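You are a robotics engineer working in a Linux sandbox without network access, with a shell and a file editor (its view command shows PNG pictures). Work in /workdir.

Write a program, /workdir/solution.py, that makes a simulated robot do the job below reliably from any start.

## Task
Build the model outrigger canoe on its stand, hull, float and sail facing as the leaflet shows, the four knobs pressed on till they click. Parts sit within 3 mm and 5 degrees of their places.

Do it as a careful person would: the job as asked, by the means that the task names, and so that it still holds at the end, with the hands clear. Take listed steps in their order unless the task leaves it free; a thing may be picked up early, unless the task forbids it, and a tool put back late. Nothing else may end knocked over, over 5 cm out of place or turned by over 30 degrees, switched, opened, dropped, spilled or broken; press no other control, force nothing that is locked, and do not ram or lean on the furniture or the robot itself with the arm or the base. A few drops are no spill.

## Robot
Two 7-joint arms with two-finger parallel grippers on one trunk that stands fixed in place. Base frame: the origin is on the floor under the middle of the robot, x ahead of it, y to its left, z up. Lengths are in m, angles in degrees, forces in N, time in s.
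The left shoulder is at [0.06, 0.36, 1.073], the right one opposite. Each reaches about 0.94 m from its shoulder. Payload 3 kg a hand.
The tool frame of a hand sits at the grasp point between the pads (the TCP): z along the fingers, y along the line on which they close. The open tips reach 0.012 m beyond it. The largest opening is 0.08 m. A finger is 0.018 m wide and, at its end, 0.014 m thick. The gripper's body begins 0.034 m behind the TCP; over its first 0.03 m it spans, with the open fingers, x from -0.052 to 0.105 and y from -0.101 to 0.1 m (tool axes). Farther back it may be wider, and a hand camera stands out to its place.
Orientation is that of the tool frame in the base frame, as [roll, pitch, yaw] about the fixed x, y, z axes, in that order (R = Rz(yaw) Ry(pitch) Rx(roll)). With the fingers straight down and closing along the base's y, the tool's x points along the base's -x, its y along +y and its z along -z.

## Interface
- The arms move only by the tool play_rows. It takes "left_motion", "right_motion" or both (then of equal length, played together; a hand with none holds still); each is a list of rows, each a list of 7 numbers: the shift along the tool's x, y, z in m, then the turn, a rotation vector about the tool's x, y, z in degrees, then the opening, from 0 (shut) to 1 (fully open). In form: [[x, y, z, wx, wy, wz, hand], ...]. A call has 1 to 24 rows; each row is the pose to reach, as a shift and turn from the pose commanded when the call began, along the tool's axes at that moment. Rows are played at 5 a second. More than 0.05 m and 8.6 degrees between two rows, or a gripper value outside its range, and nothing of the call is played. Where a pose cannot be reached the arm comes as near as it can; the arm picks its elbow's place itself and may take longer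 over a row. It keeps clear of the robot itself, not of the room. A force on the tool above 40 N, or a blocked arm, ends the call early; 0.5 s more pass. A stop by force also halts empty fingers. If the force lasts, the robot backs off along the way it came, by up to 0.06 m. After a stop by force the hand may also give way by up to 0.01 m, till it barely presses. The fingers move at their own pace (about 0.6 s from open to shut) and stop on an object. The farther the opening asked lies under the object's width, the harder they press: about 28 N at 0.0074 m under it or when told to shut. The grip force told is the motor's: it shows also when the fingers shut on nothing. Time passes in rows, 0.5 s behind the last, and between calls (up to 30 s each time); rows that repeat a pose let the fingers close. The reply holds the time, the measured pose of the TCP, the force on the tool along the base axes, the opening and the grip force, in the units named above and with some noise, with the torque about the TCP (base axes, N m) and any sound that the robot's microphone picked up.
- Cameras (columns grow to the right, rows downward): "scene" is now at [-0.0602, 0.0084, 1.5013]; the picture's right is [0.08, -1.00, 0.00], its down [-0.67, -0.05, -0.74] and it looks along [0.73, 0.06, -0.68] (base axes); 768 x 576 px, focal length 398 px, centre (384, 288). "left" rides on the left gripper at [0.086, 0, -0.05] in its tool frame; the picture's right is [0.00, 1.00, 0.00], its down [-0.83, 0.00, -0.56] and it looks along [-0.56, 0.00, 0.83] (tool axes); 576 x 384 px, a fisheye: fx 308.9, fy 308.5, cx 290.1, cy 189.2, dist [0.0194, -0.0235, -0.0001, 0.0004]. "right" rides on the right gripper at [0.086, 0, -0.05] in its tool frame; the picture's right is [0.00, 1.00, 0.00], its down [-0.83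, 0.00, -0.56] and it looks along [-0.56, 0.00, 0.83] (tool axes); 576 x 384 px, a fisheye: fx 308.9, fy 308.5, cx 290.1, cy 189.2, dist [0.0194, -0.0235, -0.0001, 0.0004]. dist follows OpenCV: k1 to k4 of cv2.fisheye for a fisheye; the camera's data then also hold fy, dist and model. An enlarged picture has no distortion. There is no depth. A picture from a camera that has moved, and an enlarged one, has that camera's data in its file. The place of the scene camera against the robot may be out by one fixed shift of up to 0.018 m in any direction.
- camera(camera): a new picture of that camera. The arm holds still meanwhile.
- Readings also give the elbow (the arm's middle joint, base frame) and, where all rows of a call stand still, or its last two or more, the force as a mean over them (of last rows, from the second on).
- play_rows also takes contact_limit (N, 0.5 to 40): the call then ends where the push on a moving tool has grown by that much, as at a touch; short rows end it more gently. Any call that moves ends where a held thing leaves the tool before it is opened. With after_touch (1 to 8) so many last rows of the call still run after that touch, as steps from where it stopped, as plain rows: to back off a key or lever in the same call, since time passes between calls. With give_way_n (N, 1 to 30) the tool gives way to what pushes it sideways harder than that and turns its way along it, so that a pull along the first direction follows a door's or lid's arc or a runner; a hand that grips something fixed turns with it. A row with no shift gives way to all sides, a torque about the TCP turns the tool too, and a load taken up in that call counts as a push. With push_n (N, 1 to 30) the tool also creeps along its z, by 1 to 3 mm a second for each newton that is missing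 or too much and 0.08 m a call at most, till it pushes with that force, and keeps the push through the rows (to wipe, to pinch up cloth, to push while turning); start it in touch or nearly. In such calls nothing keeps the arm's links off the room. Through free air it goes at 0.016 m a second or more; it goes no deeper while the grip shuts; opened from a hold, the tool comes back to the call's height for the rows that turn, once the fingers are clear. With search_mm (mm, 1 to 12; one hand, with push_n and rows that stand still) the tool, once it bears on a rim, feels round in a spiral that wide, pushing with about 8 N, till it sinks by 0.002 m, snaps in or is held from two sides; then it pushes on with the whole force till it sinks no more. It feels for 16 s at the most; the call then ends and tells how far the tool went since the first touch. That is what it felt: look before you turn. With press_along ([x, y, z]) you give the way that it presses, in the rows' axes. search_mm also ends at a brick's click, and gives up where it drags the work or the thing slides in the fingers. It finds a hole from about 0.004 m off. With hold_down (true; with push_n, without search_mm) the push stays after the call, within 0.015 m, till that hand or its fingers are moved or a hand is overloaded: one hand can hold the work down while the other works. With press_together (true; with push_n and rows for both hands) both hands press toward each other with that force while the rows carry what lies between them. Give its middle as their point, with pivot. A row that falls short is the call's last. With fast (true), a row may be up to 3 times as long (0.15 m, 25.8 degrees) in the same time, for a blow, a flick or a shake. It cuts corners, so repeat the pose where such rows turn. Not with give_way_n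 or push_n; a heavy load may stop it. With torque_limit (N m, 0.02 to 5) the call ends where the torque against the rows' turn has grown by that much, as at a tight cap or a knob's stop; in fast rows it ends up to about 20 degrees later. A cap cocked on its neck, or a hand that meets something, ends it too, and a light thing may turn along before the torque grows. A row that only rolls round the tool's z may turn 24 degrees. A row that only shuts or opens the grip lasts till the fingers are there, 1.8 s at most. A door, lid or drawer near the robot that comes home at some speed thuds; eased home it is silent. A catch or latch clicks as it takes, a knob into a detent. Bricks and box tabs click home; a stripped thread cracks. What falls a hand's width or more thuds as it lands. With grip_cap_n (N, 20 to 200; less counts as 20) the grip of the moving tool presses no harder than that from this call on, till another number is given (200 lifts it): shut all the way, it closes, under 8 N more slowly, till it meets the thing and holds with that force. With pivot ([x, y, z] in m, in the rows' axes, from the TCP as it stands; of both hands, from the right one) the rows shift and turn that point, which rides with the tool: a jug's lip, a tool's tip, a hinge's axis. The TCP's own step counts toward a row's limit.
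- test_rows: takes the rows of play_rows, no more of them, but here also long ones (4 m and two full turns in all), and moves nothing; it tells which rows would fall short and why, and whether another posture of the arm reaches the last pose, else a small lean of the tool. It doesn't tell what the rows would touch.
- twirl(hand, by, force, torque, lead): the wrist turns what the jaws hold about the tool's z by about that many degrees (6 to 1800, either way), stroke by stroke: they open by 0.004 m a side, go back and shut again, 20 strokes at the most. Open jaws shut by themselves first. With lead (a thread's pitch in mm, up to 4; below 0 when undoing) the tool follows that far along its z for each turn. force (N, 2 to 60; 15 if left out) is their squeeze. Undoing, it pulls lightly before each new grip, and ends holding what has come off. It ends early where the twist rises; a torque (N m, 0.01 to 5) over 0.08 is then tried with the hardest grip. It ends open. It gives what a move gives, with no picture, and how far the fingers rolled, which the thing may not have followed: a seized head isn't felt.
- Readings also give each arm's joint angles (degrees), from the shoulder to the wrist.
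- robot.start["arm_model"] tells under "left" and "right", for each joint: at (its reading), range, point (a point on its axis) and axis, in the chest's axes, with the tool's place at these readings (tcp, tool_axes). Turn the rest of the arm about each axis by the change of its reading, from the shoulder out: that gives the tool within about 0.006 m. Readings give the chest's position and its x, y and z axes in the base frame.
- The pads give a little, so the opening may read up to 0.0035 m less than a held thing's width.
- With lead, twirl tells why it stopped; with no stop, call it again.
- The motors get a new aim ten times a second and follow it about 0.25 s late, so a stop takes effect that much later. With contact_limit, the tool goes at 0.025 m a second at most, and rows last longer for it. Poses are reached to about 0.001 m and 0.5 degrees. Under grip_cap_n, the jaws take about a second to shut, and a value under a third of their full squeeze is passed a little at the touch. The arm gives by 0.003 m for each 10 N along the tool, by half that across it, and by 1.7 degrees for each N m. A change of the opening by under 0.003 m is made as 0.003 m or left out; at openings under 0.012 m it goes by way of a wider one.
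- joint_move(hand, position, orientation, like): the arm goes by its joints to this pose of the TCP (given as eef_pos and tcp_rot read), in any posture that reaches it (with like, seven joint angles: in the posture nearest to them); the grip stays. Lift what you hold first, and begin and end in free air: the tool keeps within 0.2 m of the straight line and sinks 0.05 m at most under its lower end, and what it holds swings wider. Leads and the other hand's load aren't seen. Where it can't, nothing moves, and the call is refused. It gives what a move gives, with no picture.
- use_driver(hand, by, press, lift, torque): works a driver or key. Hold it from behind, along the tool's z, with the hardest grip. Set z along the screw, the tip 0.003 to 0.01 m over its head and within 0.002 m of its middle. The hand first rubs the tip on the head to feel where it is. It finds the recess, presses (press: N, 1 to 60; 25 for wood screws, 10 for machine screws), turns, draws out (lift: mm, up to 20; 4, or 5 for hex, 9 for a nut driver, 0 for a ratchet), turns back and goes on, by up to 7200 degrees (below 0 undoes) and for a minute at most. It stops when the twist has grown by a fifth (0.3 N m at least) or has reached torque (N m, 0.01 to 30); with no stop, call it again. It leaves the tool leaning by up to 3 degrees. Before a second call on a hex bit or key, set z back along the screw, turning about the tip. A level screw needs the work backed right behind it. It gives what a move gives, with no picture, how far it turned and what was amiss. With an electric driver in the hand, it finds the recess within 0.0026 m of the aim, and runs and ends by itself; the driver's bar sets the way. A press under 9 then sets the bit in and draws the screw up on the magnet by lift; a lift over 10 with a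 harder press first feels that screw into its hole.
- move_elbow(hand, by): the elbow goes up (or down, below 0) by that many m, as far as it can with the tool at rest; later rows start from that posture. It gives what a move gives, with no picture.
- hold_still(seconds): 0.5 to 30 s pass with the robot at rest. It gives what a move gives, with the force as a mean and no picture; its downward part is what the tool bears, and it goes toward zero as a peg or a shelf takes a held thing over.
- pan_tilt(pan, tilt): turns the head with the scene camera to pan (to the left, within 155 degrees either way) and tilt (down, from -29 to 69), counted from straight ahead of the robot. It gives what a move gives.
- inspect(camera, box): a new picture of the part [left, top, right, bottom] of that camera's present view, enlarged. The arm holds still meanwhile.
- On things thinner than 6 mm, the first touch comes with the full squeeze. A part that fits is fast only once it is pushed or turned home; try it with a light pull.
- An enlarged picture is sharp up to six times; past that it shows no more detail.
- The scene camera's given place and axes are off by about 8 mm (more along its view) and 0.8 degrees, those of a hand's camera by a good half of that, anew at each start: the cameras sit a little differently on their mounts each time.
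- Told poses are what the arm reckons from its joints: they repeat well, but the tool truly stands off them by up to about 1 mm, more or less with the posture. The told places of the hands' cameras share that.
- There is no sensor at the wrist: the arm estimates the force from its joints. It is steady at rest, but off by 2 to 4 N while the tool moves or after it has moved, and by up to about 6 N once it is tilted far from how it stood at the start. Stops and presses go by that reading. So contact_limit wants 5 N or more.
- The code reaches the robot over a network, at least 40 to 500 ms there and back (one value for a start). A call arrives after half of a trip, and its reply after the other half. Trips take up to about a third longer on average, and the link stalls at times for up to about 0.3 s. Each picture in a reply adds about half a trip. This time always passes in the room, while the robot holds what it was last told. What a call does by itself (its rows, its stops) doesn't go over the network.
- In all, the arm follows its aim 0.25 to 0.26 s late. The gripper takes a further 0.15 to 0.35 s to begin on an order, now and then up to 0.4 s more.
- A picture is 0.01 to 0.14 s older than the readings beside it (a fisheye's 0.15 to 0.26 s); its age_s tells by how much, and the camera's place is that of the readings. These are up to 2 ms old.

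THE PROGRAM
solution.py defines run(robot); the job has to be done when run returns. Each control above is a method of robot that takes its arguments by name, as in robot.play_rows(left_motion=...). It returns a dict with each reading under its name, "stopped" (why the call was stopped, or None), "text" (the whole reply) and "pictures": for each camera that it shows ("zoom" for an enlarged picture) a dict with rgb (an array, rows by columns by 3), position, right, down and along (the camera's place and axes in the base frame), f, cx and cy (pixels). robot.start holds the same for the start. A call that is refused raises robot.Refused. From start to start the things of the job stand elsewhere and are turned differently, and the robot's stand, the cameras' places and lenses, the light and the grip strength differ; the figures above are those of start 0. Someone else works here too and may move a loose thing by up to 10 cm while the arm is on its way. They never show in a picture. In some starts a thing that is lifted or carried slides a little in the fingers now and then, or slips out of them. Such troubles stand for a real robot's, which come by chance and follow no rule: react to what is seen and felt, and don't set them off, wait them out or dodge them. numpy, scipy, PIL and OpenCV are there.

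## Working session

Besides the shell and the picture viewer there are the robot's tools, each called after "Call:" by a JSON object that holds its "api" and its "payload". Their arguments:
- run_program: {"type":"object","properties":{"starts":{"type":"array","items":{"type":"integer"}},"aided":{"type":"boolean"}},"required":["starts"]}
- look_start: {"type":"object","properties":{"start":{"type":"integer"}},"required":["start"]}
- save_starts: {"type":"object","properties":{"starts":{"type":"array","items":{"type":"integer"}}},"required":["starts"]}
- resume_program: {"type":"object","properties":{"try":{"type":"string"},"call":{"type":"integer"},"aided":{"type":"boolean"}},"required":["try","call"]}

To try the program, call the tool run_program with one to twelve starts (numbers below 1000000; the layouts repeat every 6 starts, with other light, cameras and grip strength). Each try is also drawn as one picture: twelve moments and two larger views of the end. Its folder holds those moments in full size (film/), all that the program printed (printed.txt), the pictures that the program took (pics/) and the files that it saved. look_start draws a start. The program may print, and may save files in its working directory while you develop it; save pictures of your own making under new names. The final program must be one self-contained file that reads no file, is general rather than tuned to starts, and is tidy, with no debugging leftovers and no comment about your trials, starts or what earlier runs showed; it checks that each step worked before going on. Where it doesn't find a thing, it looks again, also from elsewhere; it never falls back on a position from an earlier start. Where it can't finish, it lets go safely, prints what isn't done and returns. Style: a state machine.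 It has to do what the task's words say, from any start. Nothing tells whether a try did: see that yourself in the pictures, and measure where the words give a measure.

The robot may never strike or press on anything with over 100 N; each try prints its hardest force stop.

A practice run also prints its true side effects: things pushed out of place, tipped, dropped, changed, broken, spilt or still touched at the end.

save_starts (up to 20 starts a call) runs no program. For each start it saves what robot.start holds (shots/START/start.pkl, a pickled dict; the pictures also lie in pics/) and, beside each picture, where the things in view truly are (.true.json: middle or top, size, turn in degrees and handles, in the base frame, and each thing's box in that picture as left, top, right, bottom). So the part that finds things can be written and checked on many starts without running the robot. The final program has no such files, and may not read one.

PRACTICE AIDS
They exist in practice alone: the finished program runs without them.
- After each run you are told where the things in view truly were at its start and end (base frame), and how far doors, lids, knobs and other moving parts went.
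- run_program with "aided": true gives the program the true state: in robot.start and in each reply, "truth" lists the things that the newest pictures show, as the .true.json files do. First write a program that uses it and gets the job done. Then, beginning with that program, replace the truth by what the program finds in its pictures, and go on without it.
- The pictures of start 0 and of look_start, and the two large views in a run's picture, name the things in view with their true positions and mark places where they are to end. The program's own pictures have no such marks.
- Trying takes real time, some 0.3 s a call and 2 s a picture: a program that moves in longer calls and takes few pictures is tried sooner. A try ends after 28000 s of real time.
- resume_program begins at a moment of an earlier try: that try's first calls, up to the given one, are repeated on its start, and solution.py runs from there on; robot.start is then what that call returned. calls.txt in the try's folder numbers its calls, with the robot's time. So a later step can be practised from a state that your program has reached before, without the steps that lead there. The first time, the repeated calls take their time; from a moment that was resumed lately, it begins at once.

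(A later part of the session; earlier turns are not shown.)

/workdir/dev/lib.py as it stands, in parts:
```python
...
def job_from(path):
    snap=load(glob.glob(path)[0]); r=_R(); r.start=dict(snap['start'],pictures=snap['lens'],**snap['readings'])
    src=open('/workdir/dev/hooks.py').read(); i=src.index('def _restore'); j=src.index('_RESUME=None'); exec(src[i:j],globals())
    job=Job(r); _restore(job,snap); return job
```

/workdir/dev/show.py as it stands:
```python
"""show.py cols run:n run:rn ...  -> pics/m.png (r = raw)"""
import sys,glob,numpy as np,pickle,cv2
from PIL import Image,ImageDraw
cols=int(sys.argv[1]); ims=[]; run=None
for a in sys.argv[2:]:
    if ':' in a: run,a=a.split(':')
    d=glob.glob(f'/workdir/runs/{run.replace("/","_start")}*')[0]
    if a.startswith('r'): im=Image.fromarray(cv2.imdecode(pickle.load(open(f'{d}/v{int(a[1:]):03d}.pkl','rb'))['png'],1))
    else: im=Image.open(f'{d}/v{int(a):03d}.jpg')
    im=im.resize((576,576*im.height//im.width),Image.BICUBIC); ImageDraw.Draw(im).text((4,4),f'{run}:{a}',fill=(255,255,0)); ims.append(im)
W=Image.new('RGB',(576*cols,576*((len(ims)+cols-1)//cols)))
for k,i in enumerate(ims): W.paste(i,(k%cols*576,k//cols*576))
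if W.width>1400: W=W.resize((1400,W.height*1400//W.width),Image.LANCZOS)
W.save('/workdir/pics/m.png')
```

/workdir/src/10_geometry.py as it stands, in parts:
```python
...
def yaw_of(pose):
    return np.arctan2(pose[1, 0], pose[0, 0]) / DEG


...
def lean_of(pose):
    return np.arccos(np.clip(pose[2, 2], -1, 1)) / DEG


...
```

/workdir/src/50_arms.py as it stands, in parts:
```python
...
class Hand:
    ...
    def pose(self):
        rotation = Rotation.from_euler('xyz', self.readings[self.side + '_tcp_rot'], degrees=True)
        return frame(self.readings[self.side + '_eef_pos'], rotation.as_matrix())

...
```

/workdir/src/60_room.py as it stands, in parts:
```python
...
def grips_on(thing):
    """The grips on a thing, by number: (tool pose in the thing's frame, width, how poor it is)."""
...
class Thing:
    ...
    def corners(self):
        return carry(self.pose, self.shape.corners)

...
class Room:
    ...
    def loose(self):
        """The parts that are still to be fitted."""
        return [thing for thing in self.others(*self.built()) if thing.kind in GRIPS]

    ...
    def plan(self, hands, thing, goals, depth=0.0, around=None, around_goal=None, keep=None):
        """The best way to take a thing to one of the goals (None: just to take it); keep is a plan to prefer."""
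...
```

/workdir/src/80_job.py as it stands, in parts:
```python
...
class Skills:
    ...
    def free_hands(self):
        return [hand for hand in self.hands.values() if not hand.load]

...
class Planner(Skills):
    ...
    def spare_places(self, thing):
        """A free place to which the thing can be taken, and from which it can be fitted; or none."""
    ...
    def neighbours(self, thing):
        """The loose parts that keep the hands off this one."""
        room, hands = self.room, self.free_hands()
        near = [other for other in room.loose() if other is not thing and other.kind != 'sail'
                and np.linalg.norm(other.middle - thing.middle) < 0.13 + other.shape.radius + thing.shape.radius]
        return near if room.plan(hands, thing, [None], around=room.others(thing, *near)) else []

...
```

Call:
{"api": "run_program", "payload": {"starts": [48,49,50,51,52,53,54,55,56,57,58,59]}}

```text
start 48: the program ran to its end; ended at 952 s after 629 calls; force stops 0; side effects: none; picture: runs/049_start48/film.png
truly, at the start (base frame, m): canoe stand middle [0.804, 0.091, 0.751], turned -93.0 degrees; canoe hull middle [0.643, 0.061, 0.772], turned -81.0 degrees; outrigger float middle [0.865, 0.279, 0.772], turned 0.0 degrees; canoe sail middle [0.852, -0.254, 0.859], turned 155.0 degrees; deck cover middle [0.826, 0.349, 0.763], turned 163.0 degrees; canoe seat middle [0.606, 0.308, 0.749], turned -85.0 degrees; cross boom middle [0.788, -0.094, 0.745], turned -10.0 degrees; deck cover middle [0.842, 0.443, 0.763], turned 35.0 degrees; canoe seat middle [0.707, 0.399, 0.749], turned -92.0 degrees; cross boom middle [0.809, -0.151, 0.745], turned 2.0 degrees; boom knob middle [0.655, -0.194, 0.747], turned 160.0 degrees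; boom knob middle [0.641, -0.245, 0.747], turned 145.0 degrees; boom knob middle [0.697, -0.166, 0.747], turned 165.0 degrees; boom knob middle [0.706, -0.224, 0.747], turned 162.0 degrees; mast holder middle [0.796, -0.229, 0.756], turned 155.0 degrees
truly, at the end (base frame, m): canoe stand middle [0.805, 0.093, 0.751], turned -90.0 degrees; canoe hull middle [0.849, 0.092, 0.789], turned -90.0 degrees; outrigger float middle [0.754, 0.093, 0.789], turned -90.0 degrees; canoe sail middle [0.849, 0.13, 0.889], turned -90.0 degrees; deck cover middle [0.848, -0.055, 0.826], turned -91.0 degrees; canoe seat middle [0.849, 0.177, 0.802], turned 90.0 degrees; cross boom middle [0.801, 0.035, 0.808], turned 0.0 degrees; deck cover middle [0.849, 0.24, 0.826], turned 90.0 degrees; canoe seat middle [0.848, 0.008, 0.802], turned 90.0 degrees; cross boom middle [0.802, 0.15, 0.808], turned 0.0 degrees; boom knob middle [0.754, 0.035, 0.821], turned 140.0 degrees; boom knob middle [0.849, 0.034, 0.821], turned 156.0 degrees; boom knob middle [0.755, 0.151, 0.821], turned 124.0 degrees; boom knob middle [0.849, 0.15, 0.821], turned 165.0 degrees
Trouble: the stand is not where it was
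The canoe is built.

start 49: the program ran to its end; ended at 950 s after 560 calls; force stops 0; side effects: none; picture: runs/049_start49/film.png
truly, at the start (base frame, m): canoe stand middle [0.829, 0.074, 0.751], turned -77.0 degrees; canoe hull middle [0.624, 0.056, 0.772], turned -91.0 degrees; outrigger float middle [0.813, 0.268, 0.772], turned -1.0 degrees; canoe sail middle [0.85, -0.277, 0.859], turned 153.0 degrees; deck cover middle [0.874, 0.345, 0.763], turned -153.0 degrees; canoe seat middle [0.78, 0.332, 0.749], turned -109.0 degrees; cross boom middle [0.802, -0.105, 0.745], turned -8.0 degrees; deck cover middle [0.804, 0.46, 0.763], turned 37.0 degrees; canoe seat middle [0.63, 0.388, 0.749], turned -99.0 degrees; cross boom middle [0.805, -0.15, 0.745], turned 2.0 degrees; boom knob middle [0.598, -0.184, 0.747], turned 168.0 degrees; boom knob middle [0.681, -0.155, 0.747], turned 169.0 degrees; boom knob middle [0.636, -0.168, 0.747], turned 179.0 degrees; boom knob middle [0.667, -0.217, 0.747], turned 169.0 degrees; mast holder middle [0.796, -0.249, 0.756], turned 153.0 degrees
truly, at the end (base frame, m): canoe stand middle [0.831, 0.072, 0.751], turned -90.0 degrees; canoe hull middle [0.875, 0.072, 0.789], turned -90.0 degrees; outrigger float middle [0.78, 0.072, 0.789], turned -90.0 degrees; canoe sail middle [0.875, 0.11, 0.889], turned -90.0 degrees; deck cover middle [0.875, 0.219, 0.826], turned 91.0 degrees; canoe seat middle [0.874, -0.013, 0.802], turned 90.0 degrees; cross boom middle [0.827, 0.015, 0.808], turned 0.0 degrees; deck cover middle [0.874, -0.076, 0.826], turned -91.0 degrees; canoe seat middle [0.875, 0.156, 0.802], turned -90.0 degrees; cross boom middle [0.827, 0.129, 0.808], turned 0.0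 degrees; boom knob middle [0.875, 0.014, 0.821], turned 171.0 degrees; boom knob middle [0.78, 0.13, 0.821], turned -79.0 degrees; boom knob middle [0.78, 0.014, 0.821], turned -172.0 degrees; boom knob middle [0.875, 0.13, 0.821], turned 158.0 degrees
The canoe is built.

start 50: the program ran to its end; ended at 1071 s after 689 calls; force stops 0; side effects: none; picture: runs/049_start50/film.png
truly, at the start (base frame, m): canoe stand middle [0.812, 0.076, 0.751], turned -86.0 degrees; canoe hull middle [0.673, 0.027, 0.772], turned -91.0 degrees; outrigger float middle [0.95, 0.273, 0.772], turned 5.0 degrees; canoe sail middle [0.861, -0.255, 0.859], turned 171.0 degrees; deck cover middle [0.785, 0.361, 0.763], turned 176.0 degrees; canoe seat middle [0.649, 0.298, 0.749], turned -108.0 degrees; cross boom middle [0.805, -0.115, 0.745], turned -2.0 degrees; deck cover middle [0.894, 0.451, 0.763], turned 29.0 degrees; canoe seat middle [0.66, 0.367, 0.749], turned -65.0 degrees; cross boom middle [0.828, -0.168, 0.745], turned 6.0 degrees; boom knob middle [0.623, -0.209, 0.747], turned -152.0 degrees; boom knob middle [0.708, -0.278, 0.747], turned -169.0 degrees; boom knob middle [0.613, -0.061, 0.747], turned -162.0 degrees; boom knob middle [0.672, -0.231, 0.747], turned 158.0 degrees; mast holder middle [0.801, -0.246, 0.756], turned 171.0 degrees
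truly, at the end (base frame, m): canoe stand middle [0.811, 0.076, 0.751], turned -90.0 degrees; canoe hull middle [0.856, 0.076, 0.789], turned -90.0 degrees; outrigger float middle [0.761, 0.076, 0.789], turned -90.0 degrees; canoe sail middle [0.855, 0.114, 0.889], turned -90.0 degrees; deck cover middle [0.855, -0.071, 0.826], turned -91.0 degrees; canoe seat middle [0.855, -0.008, 0.802], turned -90.0 degrees; cross boom middle [0.808, 0.019, 0.808], turned 0.0 degrees; deck cover middle [0.855, 0.224, 0.826], turned 91.0 degrees; canoe seat middle [0.855, 0.161, 0.802], turned 90.0 degrees; cross boom middle [0.807, 0.133, 0.808], turned 0.0 degrees; boom knob middle [0.856, 0.134, 0.821], turned -128.0 degrees; boom knob middle [0.855, 0.018, 0.821], turned -174.0 degrees; boom knob middle [0.761, 0.134, 0.821], turned 171.0 degrees; boom knob middle [0.76, 0.018, 0.821], turned 141.0 degrees
Trouble: the knob is not where it was
The canoe is built.

start 51: the program ran to its end; ended at 1074 s after 755 calls; force stops 0; side effects: none; picture: runs/049_start51/film.png
truly, at the start (base frame, m): canoe stand middle [0.808, 0.098, 0.751], turned -98.0 degrees; canoe hull middle [0.662, 0.077, 0.772], turned -91.0 degrees; outrigger float middle [0.843, 0.269, 0.772], turned -2.0 degrees; canoe sail middle [0.89, -0.255, 0.859], turned 152.0 degrees; deck cover middle [0.823, 0.354, 0.763], turned -171.0 degrees; canoe seat middle [0.615, 0.337, 0.749], turned -80.0 degrees; cross boom middle [0.871, -0.083, 0.745], turned 0.0 degrees; deck cover middle [0.722, 0.469, 0.763], turned 18.0 degrees; canoe seat middle [0.825, 0.443, 0.749], turned -130.0 degrees; cross boom middle [0.795, -0.152, 0.745], turned 1.0 degrees; boom knob middle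 [0.579, -0.171, 0.747], turned -155.0 degrees; boom knob middle [0.742, -0.294, 0.747], turned -170.0 degrees; boom knob middle [0.722, -0.078, 0.747], turned -142.0 degrees; boom knob middle [0.675, -0.149, 0.747], turned 158.0 degrees
truly, at the end (base frame, m): canoe stand middle [0.806, 0.099, 0.751], turned -90.0 degrees; canoe hull middle [0.851, 0.098, 0.789], turned -90.0 degrees; outrigger float middle [0.756, 0.099, 0.789], turned -90.0 degrees; canoe sail middle [0.851, 0.136, 0.889], turned -90.0 degrees; deck cover middle [0.851, 0.246, 0.826], turned 90.0 degrees; canoe seat middle [0.851, 0.183, 0.802], turned 90.0 degrees; cross boom middle [0.803, 0.156, 0.808], turned 0.0 degrees; deck cover middle [0.849, -0.049, 0.826], turned -92.0 degrees; canoe seat middle [0.85, 0.014, 0.802], turned 90.0 degrees; cross boom middle [0.802, 0.041, 0.808], turned 0.0 degrees; boom knob middle [0.851, 0.156, 0.821], turned -132.0 degrees; boom knob middle [0.85, 0.04, 0.821], turned -155.0 degrees; boom knob middle [0.756, 0.157, 0.821], turned 102.0 degrees; boom knob middle [0.755, 0.041, 0.821], turned 127.0 degrees
Trouble: the cover left the left hand
Trouble: the seat left the left hand
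Trouble: the knob is not where it was
The canoe is built.

start 52: the program ran to its end; ended at 934 s after 570 calls; force stops 0; side effects: none; picture: runs/049_start52/film.png
truly, at the start (base frame, m): canoe stand middle [0.8, 0.099, 0.751], turned -91.0 degrees; canoe hull middle [0.635, 0.071, 0.772], turned -97.0 degrees; outrigger float middle [0.833, 0.268, 0.772], turned -4.0 degrees; canoe sail middle [0.87, -0.212, 0.859], turned -153.0 degrees; deck cover middle [0.925, 0.349, 0.763], turned 180.0 degrees; canoe seat middle [0.824, 0.335, 0.749], turned -54.0 degrees; cross boom middle [0.776, -0.069, 0.745], turned 0.0 degrees; deck cover middle [0.827, 0.451, 0.763], turned -20.0 degrees; canoe seat middle [0.706, 0.36, 0.749], turned -120.0 degrees; cross boom middle [0.808, -0.15, 0.745], turned 0.0 degrees; boom knob middle [0.677, -0.199, 0.747], turned -176.0 degrees; boom knob middle [0.67, -0.166, 0.747], turned 175.0 degrees; boom knob middle [0.733, -0.107, 0.747], turned -155.0 degrees; boom knob middle [0.618, -0.224, 0.747], turned -153.0 degrees
truly, at the end (base frame, m): canoe stand middle [0.798, 0.1, 0.751], turned -90.0 degrees; canoe hull middle [0.843, 0.1, 0.789], turned -90.0 degrees; outrigger float middle [0.748, 0.1, 0.789], turned -90.0 degrees; canoe sail middle [0.843, 0.138, 0.889], turned -90.0 degrees; deck cover middle [0.842, 0.248, 0.826], turned 91.0 degrees; canoe seat middle [0.842, 0.015, 0.802], turned -90.0 degrees; cross boom middle [0.795, 0.043, 0.808], turned -180.0 degrees; deck cover middle [0.842, -0.047, 0.826], turned -91.0 degrees; canoe seat middle [0.842, 0.185, 0.802], turned 90.0 degrees; cross boom middle [0.794, 0.157, 0.808], turned 0.0 degrees; boom knob middle [0.843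, 0.158, 0.821], turned 167.0 degrees; boom knob middle [0.748, 0.042, 0.821], turned 136.0 degrees; boom knob middle [0.748, 0.158, 0.821], turned 140.0 degrees; boom knob middle [0.842, 0.042, 0.821], turned -150.0 degrees
The canoe is built.

start 53: the program ran to its end; ended at 734 s after 439 calls; force stops 0; side effects: none; picture: runs/049_start53/film.png
truly, at the start (base frame, m): canoe stand middle [0.806, 0.091, 0.751], turned -96.0 degrees; canoe hull middle [0.654, 0.05, 0.772], turned -95.0 degrees; outrigger float middle [0.806, 0.269, 0.772], turned 2.0 degrees; canoe sail middle [0.859, -0.279, 0.859], turned -175.0 degrees; deck cover middle [0.792, 0.344, 0.763], turned 170.0 degrees; canoe seat middle [0.631, 0.345, 0.749], turned -79.0 degrees; cross boom middle [0.801, -0.088, 0.745], turned 0.0 degrees; deck cover middle [0.804, 0.452, 0.763], turned 34.0 degrees; canoe seat middle [0.668, 0.4, 0.749], turned -81.0 degrees; cross boom middle [0.855, -0.143, 0.745], turned 6.0 degrees; boom knob middle [0.755, -0.181, 0.747], turned -156.0 degrees; boom knob middle [0.629, -0.207, 0.747], turned 170.0 degrees; boom knob middle [0.807, -0.208, 0.747], turned -161.0 degrees; boom knob middle [0.673, -0.229, 0.747], turned 167.0 degrees; mast holder middle [0.798, -0.285, 0.756], turned -175.0 degrees
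truly, at the end (base frame, m): canoe stand middle [0.629, 0.093, 0.751], turned -90.0 degrees; canoe hull middle [0.674, 0.093, 0.789], turned -90.0 degrees; outrigger float middle [0.579, 0.094, 0.789], turned -90.0 degrees; canoe sail middle [0.859, -0.279, 0.859], turned -175.0 degrees; deck cover middle [0.645, 0.446, 0.752], turned 149.0 degrees; canoe seat middle [0.631, 0.345, 0.749], turned -79.0 degrees; cross boom middle [0.801, -0.088, 0.745], turned 0.0 degrees; deck cover middle [0.673, -0.055, 0.826], turned -90.0 degrees; canoe seat middle [0.668, 0.398, 0.749], turned -87.0 degrees; cross boom middle [0.855, -0.143, 0.745], turned 6.0 degrees; boom knob middle [0.755, -0.181, 0.747], turned -156.0 degrees; boom knob middle [0.629, -0.207, 0.747], turned 170.0 degrees; boom knob middle [0.807, -0.208, 0.747], turned -161.0 degrees; boom knob middle [0.673, -0.229, 0.747], turned 167.0 degrees
Trouble: the cover left the left hand
Trouble: no grip serves the stern cover
Trouble: no grip serves the stern cover
Trouble: no grip serves the stern cover
Trouble: no grip serves the stern cover
Trouble: no grip serves the stern cover
Trouble: no grip serves the stern cover
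Trouble: no grip serves the stern cover
Trouble: no grip serves the stern cover
Trouble: no grip serves the stern cover
Trouble: no grip serves the stern cover
Trouble: no grip serves the stern cover
Trouble: no grip serves the stern cover
Not done: stern cover, bow seat, stern seat, bow boom, stern boom, bow knob of the hull, stern knob of the hull, bow knob of the float, stern knob of the float, sail

start 54: the program ran to its end; ended at 797 s after 566 calls; force stops 0; side effects: none; picture: runs/049_start54/film.png
truly, at the start (base frame, m): canoe stand middle [0.804, 0.091, 0.751], turned -93.0 degrees; canoe hull middle [0.643, 0.061, 0.772], turned -81.0 degrees; outrigger float middle [0.865, 0.279, 0.772], turned 0.0 degrees; canoe sail middle [0.852, -0.254, 0.859], turned 155.0 degrees; deck cover middle [0.826, 0.349, 0.763], turned 163.0 degrees; canoe seat middle [0.606, 0.308, 0.749], turned -85.0 degrees; cross boom middle [0.788, -0.094, 0.745], turned -10.0 degrees; deck cover middle [0.842, 0.443, 0.763], turned 35.0 degrees; canoe seat middle [0.707, 0.399, 0.749], turned -92.0 degrees; cross boom middle [0.809, -0.151, 0.745], turned 2.0 degrees; boom knob middle [0.655, -0.194, 0.747], turned 160.0 degrees; boom knob middle [0.641, -0.245, 0.747], turned 145.0 degrees; boom knob middle [0.697, -0.166, 0.747], turned 165.0 degrees; boom knob middle [0.706, -0.224, 0.747], turned 162.0 degrees; mast holder middle [0.796, -0.229, 0.756], turned 155.0 degrees
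truly, at the end (base frame, m): canoe stand middle [0.801, 0.093, 0.751], turned -90.0 degrees; canoe hull middle [0.846, 0.092, 0.789], turned -90.0 degrees; outrigger float middle [0.751, 0.092, 0.789], turned -90.0 degrees; canoe sail middle [0.846, 0.131, 0.889], turned -90.0 degrees; deck cover middle [0.845, -0.055, 0.826], turned -91.0 degrees; canoe seat middle [0.845, 0.177, 0.802], turned 90.0 degrees; cross boom middle [0.798, 0.035, 0.808], turned 0.0 degrees; deck cover middle [0.845, 0.24, 0.826], turned 91.0 degrees; canoe seat middle [0.845, 0.007, 0.802], turned 90.0 degrees; cross boom middle [0.798, 0.15, 0.808], turned 0.0 degrees; boom knob middle [0.751, 0.034, 0.821], turned 149.0 degrees; boom knob middle [0.846, 0.15, 0.821], turned 150.0 degrees; boom knob middle [0.751, 0.15, 0.821], turned -125.0 degrees; boom knob middle [0.846, 0.034, 0.821], turned -170.0 degrees
The canoe is built.

start 55: the program ran to its end; ended at 1032 s after 672 calls; force stops 0; side effects: none; picture: runs/049_start55/film.png
truly, at the start (base frame, m): canoe stand middle [0.829, 0.074, 0.751], turned -77.0 degrees; canoe hull middle [0.624, 0.056, 0.772], turned -91.0 degrees; outrigger float middle [0.813, 0.268, 0.772], turned -1.0 degrees; canoe sail middle [0.85, -0.277, 0.859], turned 153.0 degrees; deck cover middle [0.874, 0.345, 0.763], turned -153.0 degrees; canoe seat middle [0.78, 0.332, 0.749], turned -109.0 degrees; cross boom middle [0.802, -0.105, 0.745], turned -8.0 degrees; deck cover middle [0.804, 0.46, 0.763], turned 37.0 degrees; canoe seat middle [0.63, 0.388, 0.749], turned -99.0 degrees; cross boom middle [0.805, -0.15, 0.745], turned 2.0 degrees; boom knob middle [0.598, -0.184, 0.747], turned 168.0 degrees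; boom knob middle [0.681, -0.155, 0.747], turned 169.0 degrees; boom knob middle [0.636, -0.168, 0.747], turned 179.0 degrees; boom knob middle [0.667, -0.217, 0.747], turned 169.0 degrees; mast holder middle [0.796, -0.249, 0.756], turned 153.0 degrees
truly, at the end (base frame, m): canoe stand middle [0.831, 0.077, 0.751], turned -89.0 degrees; canoe hull middle [0.876, 0.078, 0.789], turned -89.0 degrees; outrigger float middle [0.781, 0.076, 0.789], turned -89.0 degrees; canoe sail middle [0.875, 0.116, 0.889], turned -89.0 degrees; deck cover middle [0.873, 0.225, 0.826], turned 92.0 degrees; canoe seat middle [0.877, -0.007, 0.802], turned 91.0 degrees; cross boom middle [0.829, 0.02, 0.808], turned 1.0 degrees; deck cover middle [0.877, -0.07, 0.826], turned -91.0 degrees; canoe seat middle [0.874, 0.162, 0.802], turned -89.0 degrees; cross boom middle [0.827, 0.134, 0.808], turned 1.0 degrees; boom knob middle [0.877, 0.02, 0.821], turned -178.0 degrees; boom knob middle [0.78, 0.134, 0.821], turned 143.0 degrees; boom knob middle [0.782, 0.018, 0.821], turned -171.0 degrees; boom knob middle [0.875, 0.136, 0.821], turned 143.0 degrees
Trouble: the stand is not where it was
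Trouble: the boom left the right hand
The canoe is built.

start 56: the program ran to its end; ended at 959 s after 672 calls; force stops 0; side effects: none; picture: runs/049_start56/film.png
truly, at the start (base frame, m): canoe stand middle [0.812, 0.076, 0.751], turned -86.0 degrees; canoe hull middle [0.673, 0.027, 0.772], turned -91.0 degrees; outrigger float middle [0.95, 0.273, 0.772], turned 5.0 degrees; canoe sail middle [0.861, -0.256, 0.859], turned 171.0 degrees; deck cover middle [0.785, 0.361, 0.763], turned 176.0 degrees; canoe seat middle [0.65, 0.298, 0.749], turned -108.0 degrees; cross boom middle [0.805, -0.115, 0.745], turned -2.0 degrees; deck cover middle [0.894, 0.451, 0.763], turned 29.0 degrees; canoe seat middle [0.66, 0.367, 0.749], turned -65.0 degrees; cross boom middle [0.828, -0.168, 0.745], turned 6.0 degrees; boom knob middle [0.622, -0.21, 0.747], turned -152.0 degrees; boom knob middle [0.708, -0.278, 0.747], turned -169.0 degrees; boom knob middle [0.613, -0.061, 0.747], turned -162.0 degrees; boom knob middle [0.672, -0.232, 0.747], turned 158.0 degrees; mast holder middle [0.8, -0.246, 0.756], turned 171.0 degrees
truly, at the end (base frame, m): canoe stand middle [0.816, 0.075, 0.751], turned -90.0 degrees; canoe hull middle [0.86, 0.075, 0.789], turned -90.0 degrees; outrigger float middle [0.765, 0.074, 0.789], turned -90.0 degrees; canoe sail middle [0.86, 0.113, 0.889], turned -90.0 degrees; deck cover middle [0.86, -0.073, 0.826], turned -91.0 degrees; canoe seat middle [0.86, -0.01, 0.802], turned 90.0 degrees; cross boom middle [0.813, 0.017, 0.808], turned 0.0 degrees; deck cover middle [0.86, 0.222, 0.826], turned 90.0 degrees; canoe seat middle [0.86, 0.159, 0.802], turned 90.0 degrees; cross boom middle [0.812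, 0.132, 0.808], turned 1.0 degrees; boom knob middle [0.86, 0.017, 0.821], turned -141.0 degrees; boom knob middle [0.765, 0.016, 0.821], turned -136.0 degrees; boom knob middle [0.86, 0.133, 0.821], turned -65.0 degrees; boom knob middle [0.766, 0.132, 0.821], turned 144.0 degrees
The canoe is built.

start 57: the program ran to its end; ended at 911 s after 561 calls; force stops 0; side effects: none; picture: runs/049_start57/film.png
truly, at the start (base frame, m): canoe stand middle [0.808, 0.098, 0.751], turned -98.0 degrees; canoe hull middle [0.662, 0.077, 0.772], turned -91.0 degrees; outrigger float middle [0.843, 0.27, 0.772], turned -2.0 degrees; canoe sail middle [0.89, -0.255, 0.859], turned 152.0 degrees; deck cover middle [0.823, 0.354, 0.763], turned -171.0 degrees; canoe seat middle [0.615, 0.337, 0.749], turned -80.0 degrees; cross boom middle [0.871, -0.082, 0.745], turned 0.0 degrees; deck cover middle [0.722, 0.469, 0.763], turned 18.0 degrees; canoe seat middle [0.825, 0.444, 0.749], turned -130.0 degrees; cross boom middle [0.795, -0.151, 0.745], turned 1.0 degrees; boom knob middle [0.579, -0.17, 0.747], turned -155.0 degrees; boom knob middle [0.742, -0.293, 0.747], turned -170.0 degrees; boom knob middle [0.722, -0.078, 0.747], turned -142.0 degrees; boom knob middle [0.675, -0.148, 0.747], turned 158.0 degrees
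truly, at the end (base frame, m): canoe stand middle [0.806, 0.103, 0.751], turned -90.0 degrees; canoe hull middle [0.851, 0.102, 0.789], turned -90.0 degrees; outrigger float middle [0.756, 0.102, 0.789], turned -90.0 degrees; canoe sail middle [0.851, 0.14, 0.889], turned -90.0 degrees; deck cover middle [0.85, 0.25, 0.826], turned 91.0 degrees; canoe seat middle [0.851, 0.187, 0.802], turned 90.0 degrees; cross boom middle [0.803, 0.16, 0.808], turned 0.0 degrees; deck cover middle [0.85, -0.045, 0.826], turned -91.0 degrees; canoe seat middle [0.851, 0.018, 0.802], turned 90.0 degrees; cross boom middle [0.803, 0.045, 0.808], turned 0.0 degrees; boom knob middle [0.851, 0.044, 0.821], turned -143.0 degrees; boom knob middle [0.851, 0.16, 0.821], turned -135.0 degrees; boom knob middle [0.756, 0.16, 0.821], turned 125.0 degrees; boom knob middle [0.756, 0.044, 0.821], turned 134.0 degrees
The canoe is built.

start 58: the program ran to its end; ended at 931 s after 569 calls; force stops 0; side effects: none; picture: runs/049_start58/film.png
truly, at the start (base frame, m): canoe stand middle [0.8, 0.099, 0.751], turned -92.0 degrees; canoe hull middle [0.635, 0.071, 0.772], turned -97.0 degrees; outrigger float middle [0.833, 0.268, 0.772], turned -4.0 degrees; canoe sail middle [0.87, -0.212, 0.859], turned -153.0 degrees; deck cover middle [0.925, 0.349, 0.763], turned 180.0 degrees; canoe seat middle [0.824, 0.335, 0.749], turned -54.0 degrees; cross boom middle [0.776, -0.07, 0.745], turned 0.0 degrees; deck cover middle [0.827, 0.451, 0.763], turned -20.0 degrees; canoe seat middle [0.707, 0.359, 0.749], turned -120.0 degrees; cross boom middle [0.808, -0.151, 0.745], turned 0.0 degrees; boom knob middle [0.677, -0.199, 0.747], turned -176.0 degrees;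 boom knob middle [0.669, -0.166, 0.747], turned 175.0 degrees; boom knob middle [0.733, -0.107, 0.747], turned -155.0 degrees; boom knob middle [0.618, -0.224, 0.747], turned -153.0 degrees; mast holder middle [0.815, -0.24, 0.756], turned -153.0 degrees
truly, at the end (base frame, m): canoe stand middle [0.798, 0.099, 0.751], turned -90.0 degrees; canoe hull middle [0.842, 0.099, 0.789], turned -90.0 degrees; outrigger float middle [0.747, 0.099, 0.789], turned -90.0 degrees; canoe sail middle [0.843, 0.137, 0.889], turned -90.0 degrees; deck cover middle [0.842, 0.246, 0.826], turned 91.0 degrees; canoe seat middle [0.842, 0.014, 0.802], turned -90.0 degrees; cross boom middle [0.795, 0.042, 0.808], turned 180.0 degrees; deck cover middle [0.841, -0.048, 0.826], turned -91.0 degrees; canoe seat middle [0.842, 0.184, 0.802], turned 90.0 degrees; cross boom middle [0.795, 0.157, 0.808], turned 0.0 degrees; boom knob middle [0.747, 0.041, 0.821], turned -177.0 degrees; boom knob middle [0.843, 0.157, 0.821], turned 150.0 degrees; boom knob middle [0.748, 0.157, 0.821], turned 34.0 degrees; boom knob middle [0.842, 0.041, 0.821], turned -139.0 degrees
The canoe is built.

start 59: the program ran to its end; ended at 1000 s after 564 calls; force stops 0; side effects: none; picture: runs/049_start59/film.png
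truly, at the start (base frame, m): canoe stand middle [0.806, 0.091, 0.751], turned -95.0 degrees; canoe hull middle [0.654, 0.05, 0.772], turned -95.0 degrees; outrigger float middle [0.806, 0.269, 0.772], turned 2.0 degrees; canoe sail middle [0.859, -0.279, 0.859], turned -175.0 degrees; deck cover middle [0.791, 0.345, 0.763], turned 170.0 degrees; canoe seat middle [0.631, 0.345, 0.749], turned -79.0 degrees; cross boom middle [0.801, -0.088, 0.745], turned 0.0 degrees; deck cover middle [0.804, 0.453, 0.763], turned 34.0 degrees; canoe seat middle [0.668, 0.4, 0.749], turned -81.0 degrees; cross boom middle [0.855, -0.143, 0.745], turned 6.0 degrees; boom knob middle [0.755, -0.181, 0.747], turned -156.0 degrees; boom knob middle [0.629, -0.207, 0.747], turned 170.0 degrees; boom knob middle [0.807, -0.208, 0.747], turned -161.0 degrees; boom knob middle [0.673, -0.229, 0.747], turned 167.0 degrees
truly, at the end (base frame, m): canoe stand middle [0.804, 0.092, 0.751], turned -90.0 degrees; canoe hull middle [0.848, 0.092, 0.789], turned -90.0 degrees; outrigger float middle [0.753, 0.091, 0.789], turned -89.0 degrees; canoe sail middle [0.848, 0.13, 0.889], turned -90.0 degrees; deck cover middle [0.846, 0.24, 0.826], turned 92.0 degrees; canoe seat middle [0.847, 0.177, 0.802], turned 90.0 degrees; cross boom middle [0.801, 0.034, 0.808], turned 1.0 degrees; deck cover middle [0.849, -0.055, 0.826], turned -90.0 degrees; canoe seat middle [0.849, 0.007, 0.802], turned -90.0 degrees; cross boom middle [0.8, 0.149, 0.808], turned 1.0 degrees; boom knob middle [0.754, 0.033, 0.821], turned -123.0 degrees; boom knob middle [0.849, 0.034, 0.821], turned -171.0 degrees; boom knob middle [0.753, 0.149, 0.821], turned -54.0 degrees; boom knob middle [0.848, 0.15,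 0.821], turned 178.0 degrees
The canoe is built.
```

```bash
cd /workdir; grep -n -E "^==|SAY|RECOG|DROP|ASTRAY" runs/049_start53/log.txt | sed -n 22,70p | cut -c1-200; ls runs/049_start53 | grep '^s0' | tail -42 | head -12; cat dev/lib.py
```

```text
162:== pick bow cover (call 121, 43s cpu)
178:== bring bow cover (call 136, 44s cpu)
185:== align bow cover (call 141, 47s cpu)
199:== enter bow cover (call 152, 48s cpu)
205:== seat bow cover (call 155, 48s cpu)
209:== check bow cover (call 158, 48s cpu)
213:== fitted bow cover (call 160, 49s cpu)
214:== choose bow cover (call 160, 49s cpu)
215:== pick stern cover (call 160, 49s cpu)
232:== bring stern cover (call 176, 51s cpu)
234:c178 DROP left [724.7 326.8 874.3] stopped in row 7 (left hand): the held thing left the tool; the commanded pose i
235:SAY Trouble: the cover left the left hand
236:== recover stern cover (call 178, 53s cpu)
238:== review stern cover (call 179, 53s cpu)
272:   RECOGNISE cover [38, 39, 40, 41] (array([782.6, 332.2, 754.5]), 'lean 90', True)
288:    cover [783. 332. 754.] -117 90 None ASTRAY
290:== choose stern cover (call 218, 68s cpu)
291:== pick_aside stern cover (call 218, 69s cpu)
306:== put_down stern cover (call 231, 71s cpu)
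320:== look_again stern cover (call 244, 76s cpu)
338:   RECOGNISE cover [46, 47, 48, 49] (array([645.2, 445.9, 751.3]), 'lean 148', True)
339:== choose stern cover (call 265, 86s cpu)
340:== make_room stern cover (call 265, 86s cpu)
341:SAY Trouble: no grip serves the stern cover
342:== recover stern cover (call 265, 89s cpu)
344:== review stern cover (call 266, 89s cpu)
373:    cover [645. 446. 751.] 149 148 None ASTRAY
375:== choose stern cover (call 281, 93s cpu)
376:== make_room stern cover (call 281, 93s cpu)
377:SAY Trouble: no grip serves the stern cover
378:== recover stern cover (call 281, 96s cpu)
379:== review stern cover (call 281, 96s cpu)
410:    cover [645. 446. 751.] 149 148 None ASTRAY
412:== choose stern cover (call 298, 101s cpu)
413:== make_room stern cover (call 298, 101s cpu)
414:SAY Trouble: no grip serves the stern cover
415:== recover stern cover (call 298, 104s cpu)
416:== review stern cover (call 298, 104s cpu)
444:    cover [645. 446. 751.] 149 148 None ASTRAY
446:== choose stern cover (call 312, 108s cpu)
447:== make_room stern cover (call 312, 108s cpu)
448:SAY Trouble: no grip serves the stern cover
449:== recover stern cover (call 312, 111s cpu)
450:== review stern cover (call 312, 111s cpu)
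478:    cover [645. 446. 751.] 149 148 None ASTRAY
480:== choose stern cover (call 326, 115s cpu)
481:== make_room stern cover (call 326, 115s cpu)
482:SAY Trouble: no grip serves the stern cover
483:== recover stern cover (call 326, 118s cpu)
s0281_make_room.pkl
s0281_recover.pkl
s0281_review.pkl
s0298_choose.pkl
s0298_make_room.pkl
s0298_recover.pkl
s0298_review.pkl
s0312_choose.pkl
s0312_make_room.pkl
s0312_recover.pkl
s0312_review.pkl
s0326_choose.pkl
import pickle, glob, os, sys, time
from PIL import Image
def _load(*names):
    for n in names:
        exec(compile(open(n).read(),n,'exec'),globals())
def load(f): return pickle.load(open(f,'rb'))
_load(*sorted(glob.glob('/workdir/src/*.py')))
np.set_printoptions(precision=3,suppress=True,linewidth=200,floatmode="maxprec")
def draw(view,scene,k=1,im=None,col=(0,255,0)):
    if im is None: im=cv2.resize(view.rgb,None,fx=k,fy=k,interpolation=cv2.INTER_CUBIC)
    for pr in scene:
        o=Outline(view,pr[0],pr[1],[q for q in scene if q is not pr],spacing=4)
        for u,v in (o.pixels+0.5)*k-0.5: cv2.circle(im,(int(round(u*16)),int(round(v*16))),10,col,-1,cv2.LINE_AA,4)
    return im
def grid(ims,cols,f='/workdir/pics/m.png'):
    w=max(i.shape[1] for i in ims); h=max(i.shape[0] for i in ims)
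    W=np.zeros((h*((len(ims)+cols-1)//cols),w*cols,3),np.uint8)
    for k,i in enumerate(ims): W[(k//cols)*h:(k//cols)*h+i.shape[0],(k%cols)*w:(k%cols)*w+i.shape[1]]=i
    Image.fromarray(W).save(f)
def told_pose(picture):
    axes = np.column_stack([picture['right'], picture['down'], picture['along']])
    return frame(picture['position'], Rotation.from_matrix(axes).as_matrix())
def tcp_of(p):
    h='left' if p['name'][0]=='l' else 'right'; r=p['read']
    return frame(r[h+'_eef_pos'],Rotation.from_euler('xyz',r[h+'_tcp_rot'],degrees=True).as_matrix()), r[h+'_grip_width']
NOM=frame((0.086,0,-0.0507),Rotation.from_matrix(np.c_[[0,1,0],[-.8273,0,-.5618],[-.5618,0,.8273]]).as_matrix())
def mmdeg(d): return d*[1e3,1e3,1e3,1/DEG,1/DEG,1/DEG]
import json
KIND={'canoe stand':'stand','canoe hull':'hull','outrigger float':'float','canoe sail':'sail','deck cover':'cover','canoe seat':'seat','cross boom':'boom','boom knob':'knob','mast holder':'holder','leaflet':'leaflet'}
def truth(s):
    out={}
    for f in glob.glob(f'/workdir/shots/{s}/pics/*.true.json'):
        for t in json.load(open(f))['things']:
            k=KIND.get(t['name'])
            if k and t['centre'][0]<1.12: out[(k,tuple(t['centre']))]=t
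    res=[]
    for (k,c),t in out.items():
        m=SHAPES[k].middle*[1,1,0]
        p=flat(c[0],c[1],0.74,t['yaw'])@frame(-m)
        if k=='sail':
            h=[u for (kk,_),u in out.items() if kk=='holder']; p=flat(*h[0]['centre'][:2],0.7475,t['yaw']) if h else raised(p,0.0075)
        res.append((k,p))
    return res
def cover_shape_(w):
    cov=Shape(); s=w*500
    for e in(-1,1):
        cov.box((-12,12),sorted((e*(s-2),e*(s+17))),(-9,12),'x'); cov.prism([(-13,e*(s+5)),(13,e*(s+5)),(13,e*(s+30)),(-13,e*(s+30))],-36,-6,'x')
    cov.box((-25,25),(-101,101),(-100,-32),'x'); return cov.finish()
def view_of(run,n):
    d=load(glob.glob(f'/workdir/runs/{run}*')[0]+f'/v{n:03d}.pkl')
    v=View(dict(rgb=cv2.imdecode(d['png'],1),f=d['f'],cx=d['cx'],cy=d['cy']),d['pose'],[(gripper_cover(d['width']),d['tcp'])]); v.d=d; v.fits=[]
    if d.get('balance'): v.balance=d['balance']
    elif n in(5,6): v.balance=table_tint(v)
    elif n>6:
        key=(run,d['side'])
        if key not in _BAL: _BAL[key]=view_of(run,5 if d['side']=='left' else 6).balance
        v.balance=_BAL[key]
    return v
_BAL={}
def table_tint(v): return v.tint_at(np.array([(x,y,0.74) for x in np.arange(.56,.95,.01) for y in np.arange(-.5,.65,.01)]))
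class _R:
    class Refused(Exception): pass
def job_from(path):
    snap=load(glob.glob(path)[0]); r=_R(); r.start=dict(snap['start'],pictures=snap['lens'],**snap['readings'])
    src=open('/workdir/dev/hooks.py').read(); i=src.index('def _restore'); j=src.index('_RESUME=None'); exec(src[i:j],globals())
    job=Job(r); _restore(job,snap); return job
```

```bash
cd /workdir; sed -n 286,340p runs/049_start53/log.txt | cut -c1-190; python3 dev/show.py 3 049/53:42 049/53:44 049/53:45 049/53:46 049/53:47 049/53:48
```

```text
    knob [ 755. -181.  747.] 80 0 None 
    knob [ 808. -208.  747.] 30 0 None 
    cover [783. 332. 754.] -117 90 None ASTRAY
    table 0.74 0.5292274363836516 -0.5384801605447858 0.696126551683221
== choose stern cover (call 218, 68s cpu)
== pick_aside stern cover (call 218, 69s cpu)
c219 360.4 play_rows l 6  [779.3 375.5 854.2] yaw 76 F [-0.8 -0.3 -0.2] w 23.8 g 0 j3 6 j7 68 ey 0.39 
c220 361.9 play_rows l 4  [786.4 377.4 812.8] yaw 63 F [-0.3  0.3 -0.8] w 23.8 g 0 j3 7 j7 56 ey 0.40 
c222 view 42 left f=384
   fit cover q 0.85 p 0.78 c 0.87 n 245 d [-1.08 -0.52  3.71  2.27  1.38  0.79] at [761.1 342.3 758.1] -116.7 [ 51.4 -25.3]
c223 364.9 play_rows l 1  [785.3 376.4 794.9] yaw 64 F [ 2.4 -1.2 -1.5] w 23.8 g 0 j3 6 j7 58 ey 0.39 
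c225 view 43 left f=329
   fit cover q 0.81 p 0.76 c 0.83 n 196 d [-0.05 -0.26  0.15 -0.78  1.21  0.41] at [761.  342.  756.7] -116.5 [ 51.5 -25. ]
c226 367.6 play_rows l 2  [785.5 377.3 781.8] yaw 65 F [ 0.5  0.3 -0.1] w 23.8 g 0 j3 6 j7 58 ey 0.39 
c227 368.9 play_rows l 3  [785.2 376.5 769.1] yaw 64 F [-0.5 -0.2 -1. ] w 23.8 g 0 j3 6 j7 58 ey 0.39 
c228 370.4 play_rows l 2  [785.2 376.5 769.1] yaw 64 F [-0.5 -0.1 -1.1] w 12.0 g 31 j3 6 j7 58 ey 0.39 
c229 371.7 play_rows l 3  [785.6 376.4 789.5] yaw 64 F [ 1.5  0.  -2.6] w 12.0 g 32 j3 6 j7 58 ey 0.39 
c231 view 44 left f=257
   fit cover q 0.78 p 0.68 c 0.95 n 198 d [ 0.09  0.29  1.06 -0.25  1.28  0.28] at [761.5 342.1 777.9] -116.6 [ 51.5 -24.9]
   fit cover q 0.82 p 0.72 c 0.95 n 200 d [-0.27  0.38  1.82 -0.44  3.1   0.88] at [761.1 342.2 778.6] -116.3 [ 51.6 -24.4]
== put_down stern cover (call 231, 71s cpu)
c232 381.6 play_rows l 12  [746.1 419.2 841.6] yaw 22 F [-0.1 -0.4 -1.3] w 12.0 g 31 j3 18 j7 12 ey 0.44 
c233 383.0 joint_move l   [746.1 419.1 841.5] yaw 22 F [ 0.1  0.9 -2.1] w 12.0 g 31 j3 0 j7 -0 ey 0.39 
c234 385.4 play_rows l 8  [711.4 458.4 853. ] yaw -16 F [ 2.   1.8 -2.9] w 12.0 g 31 j3 23 j7 -58 ey 0.48 
c235 386.6 joint_move l   [711.8 458.3 852.9] yaw -16 F [ 1.3  1.4 -2.3] w 12.0 g 31 j3 13 j7 -63 ey 0.45 
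c236 387.8 joint_move l   [711.7 458.1 853. ] yaw -16 F [ 3.1  1.7 -2.2] w 12.0 g 31 j3 1 j7 -67 ey 0.43 
c237 390.0 play_rows l 7  [685.4 487.4 860.4] yaw -44 F [ 2.3  0.5 -1.9] w 12.0 g 31 j3 5 j7 -89 ey 0.48 
c238 391.7 play_rows l 5  [676.8 496.9 824.6] yaw -54 F [ 1.2  1.1 -1. ] w 12.0 g 31 j3 6 j7 -94 ey 0.50 
c240 view 45 left f=253
   fit cover q 0.82 p 0.81 c 0.87 n 192 d [-0.24 -2.39 -1.29  0.2   0.36 -0.47] at [654.3 498.8 786.4] 167.1 [-42.9 -17. ]
c241 394.5 play_rows l 2  [677.2 499.3 813. ] yaw -53 F [1.6 2.4 0. ] w 12.0 g 31 j3 6 j7 -94 ey 0.50 
c242 396.0 play_rows l 4 {'contact_limit': 8} [677.1 499.3 805.9] yaw -53 F [ 3.3  2.2 -0.3] w 12.0 g 31 j3 6 j7 -95 ey 0.51 
c243 397.4 play_rows l 2  [677.  499.4 806. ] yaw -53 F [ 3.2  2.2 -0.2] w 19.9 g 0 j3 6 j7 -95 ey 0.51 
c244 399.1 play_rows l 5  [676.8 499.7 845.4] yaw -53 F [ 3.   1.4 -2.5] w 19.9 g 0 j3 6 j7 -93 ey 0.50 
== look_again stern cover (call 244, 76s cpu)
c245 402.7 play_rows l 6  [663.7 495.9 889.2] yaw -69 F [ 3.5  1.3 -0.5] w 79.8 g 0 j3 5 j7 -100 ey 0.47 
c246 404.6 play_rows l 6  [646.4 489.6 894.7] yaw -91 F [ 0.8 -0.1 -2.1] w 79.8 g 0 j3 4 j7 -114 ey 0.43 
c247 406.1 play_rows l 4  [634.4 485.4 898.2] yaw -107 F [1.1 0.7 0.3] w 79.8 g 0 j3 6 j7 -127 ey 0.42 
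c249 view 46 left f=425
c250 410.4 play_rows l 6  [641.1 487.8 898.6] yaw -63 F [-0.6  1.2  0. ] w 79.8 g 0 j3 -1 j7 -90 ey 0.40 
c251 412.0 play_rows l 5  [645.2 489.6 898.1] yaw -27 F [-1.5 -0.1 -1.7] w 79.8 g 0 j3 -8 j7 -53 ey 0.39 
c253 view 47 left f=426
c254 416.2 play_rows l 6  [643.  497.1 898.2] yaw 17 F [ 1.2 -0.5 -2.8] w 79.8 g 0 j3 -20 j7 -4 ey 0.37 
c255 417.4 joint_move l   [643.4 497.  898.3] yaw 17 F [-0.2  0.4 -3. ] w 79.8 g 0 j3 -10 j7 0 ey 0.38 
c256 418.6 joint_move l   [643.3 497.1 898.3] yaw 17 F [-0.8  1.3 -1.2] w 79.8 g 0 j3 -1 j7 4 ey 0.40 
c257 420.3 play_rows l 5  [642.6 502.7 898.2] yaw 54 F [-1.1 -0.5 -1.1] w 79.8 g 0 j3 -12 j7 45 ey 0.38 
c259 view 48 left f=407
c260 424.4 play_rows l 6  [625.6 514.4 893.7] yaw 88 F [-0.1 -1.4 -1.9] w 79.8 g 0 j3 -15 j7 68 ey 0.38 
c261 425.8 joint_move l   [625.5 514.5 893.2] yaw 87 F [ 0.7  0.2 -0.8] w 79.8 g 0 j3 -0 j7 74 ey 0.41 
c262 427.6 play_rows l 6  [609.  526.3 889.9] yaw 122 F [ 2.8  1.1 -2.3] w 79.8 g 0 j3 -2 j7 94 ey 0.41 
c263 428.7 play_rows l 2  [603.2 531.2 888.9] yaw 133 F [ 2.5  0.  -1.8] w 79.8 g 0 j3 -2 j7 100 ey 0.41 
c265 view 49 left f=415
   RECOGNISE cover [46, 47, 48, 49] (array([645.2, 445.9, 751.3]), 'lean 148', True)
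== choose stern cover (call 265, 86s cpu)
== make_room stern cover (call 265, 86s cpu)
```

View /workdir/pics/m.png

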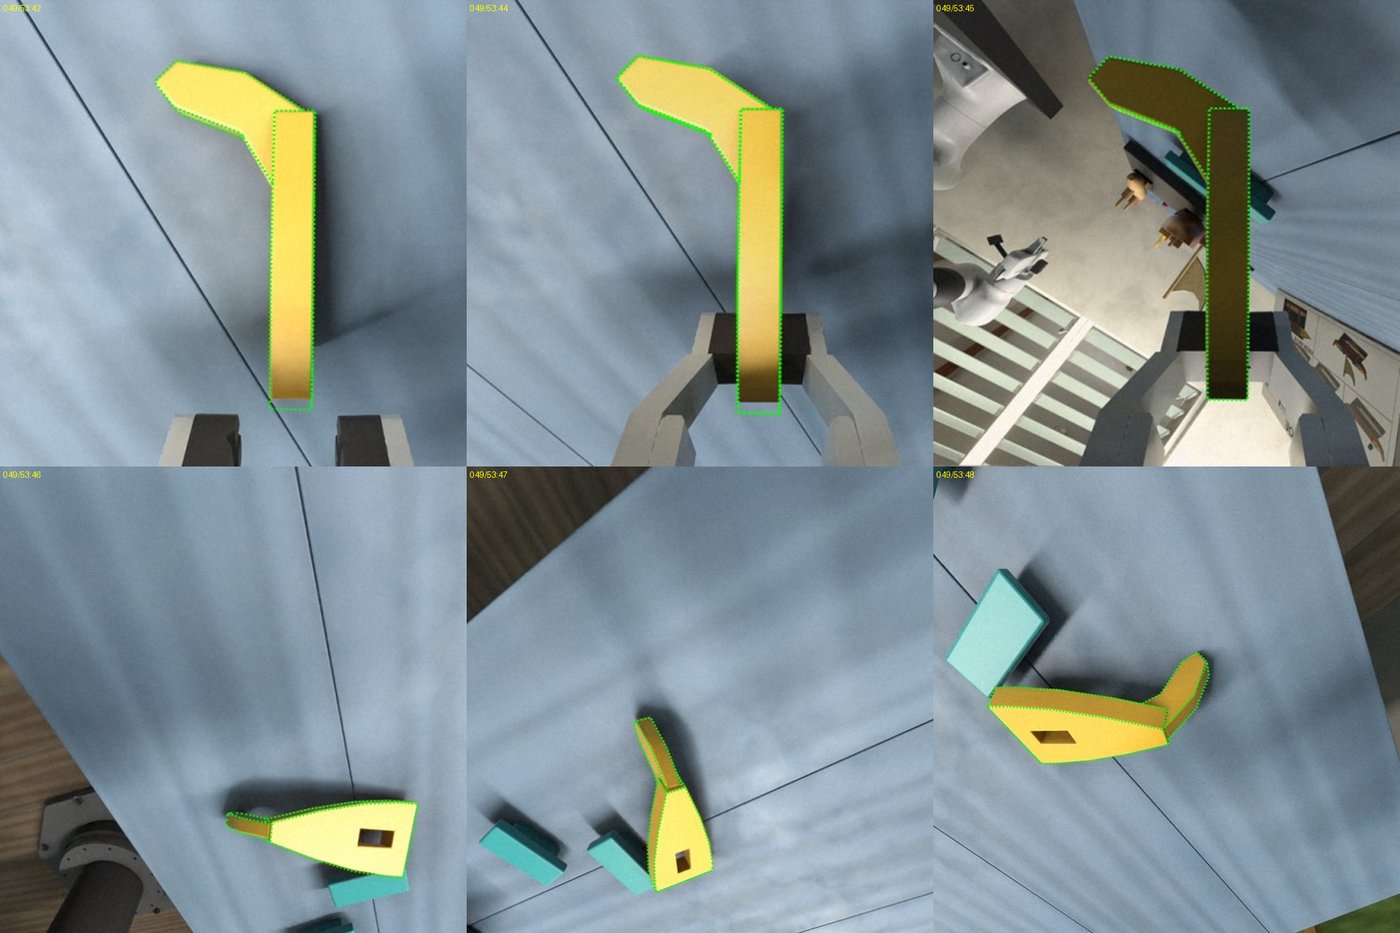

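```bash
cd /workdir; export OMP_NUM_THREADS=1 OPENBLAS_NUM_THREADS=1; cat > /tmp/t.py <<'EOF'
exec(open('/workdir/dev/lib.py').read())
J=job_from('runs/049_start53/s0265_choose.pkl'); R=J.room
c=[t for t in R.loose() if t.kind=='cover'][0]
print(c.pose, c.corners[:,2].min())
g=grips_on(c); print(len(g))
hands=J.free_hands()
for t in R.loose(): print(t.kind,(t.middle*1e3).round(),round(yaw_of(t.pose)), (cKDTree(c.cloud).query(t.cloud)[0].min()*1e3).round(1))
print('plan all',R.plan(hands,c,[None]))
p=R.plan(hands,c,[None],around=[]); print('plan alone',p and (p.cost,p.width,(c.pose@p.grip)))
print('neigh',[(t.kind,t.middle) for t in J.neighbours(c)])
for t in R.loose():
    if t.kind=='seat': 
        p=R.plan(hands,t,[None]); print(t.middle,p and (p.cost,p.width), len(J.spare_places(t)))
import collections
print(collections.Counter((round(w*1e3)) for _,w,_ in g.values()))
J2=job_from('runs/049_start53/s0244_look_again.pkl'); h=J2.hands['left']; print(h.pose); print(J2.thing.pose, lean_of(J2.thing.pose), J2.thing.middle)
EOF
python3 /tmp/t.py
```

```text
[[-0.835  0.348 -0.425  0.655]
 [ 0.495  0.813 -0.306  0.453]
 [ 0.239 -0.466 -0.852  0.771]
 [ 0.     0.     0.     1.   ]] 0.74
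6
sail [ 861. -279.  857.] -174 697.1
seat [669. 401. 749.] -81 1.0
seat [633. 346. 749.] 101 56.1
boom [800. -88. 745.] 0 491.3
boom [ 855. -143.  745.] 6 560.7
knob [ 628. -207.  747.] 47 610.5
knob [ 673. -229.  747.] 43 630.2
knob [ 755. -181.  747.] 80 585.9
knob [ 808. -208.  747.] 30 621.6
cover [645. 446. 751.] 149 0.0
plan all None
plan alone None
neigh []
[0.669 0.401 0.749] (np.float64(0.7436420618326914), 0.048) 1
[0.633 0.346 0.749] (np.float64(0.6787644128542509), 0.048) 1
Counter({8: 4, 14: 2})
[[-0.648  0.75  -0.134  0.677]
 [ 0.506  0.292 -0.811  0.5  ]
 [-0.569 -0.593 -0.569  0.845]
 [ 0.     0.     0.     1.   ]]
[[-0.646  0.141 -0.75   0.654]
 [ 0.141 -0.943 -0.3    0.502]
 [-0.75  -0.3    0.59   0.767]
 [ 0.     0.     0.     1.   ]] 53.851648071345046 [0.637 0.495 0.781]
```

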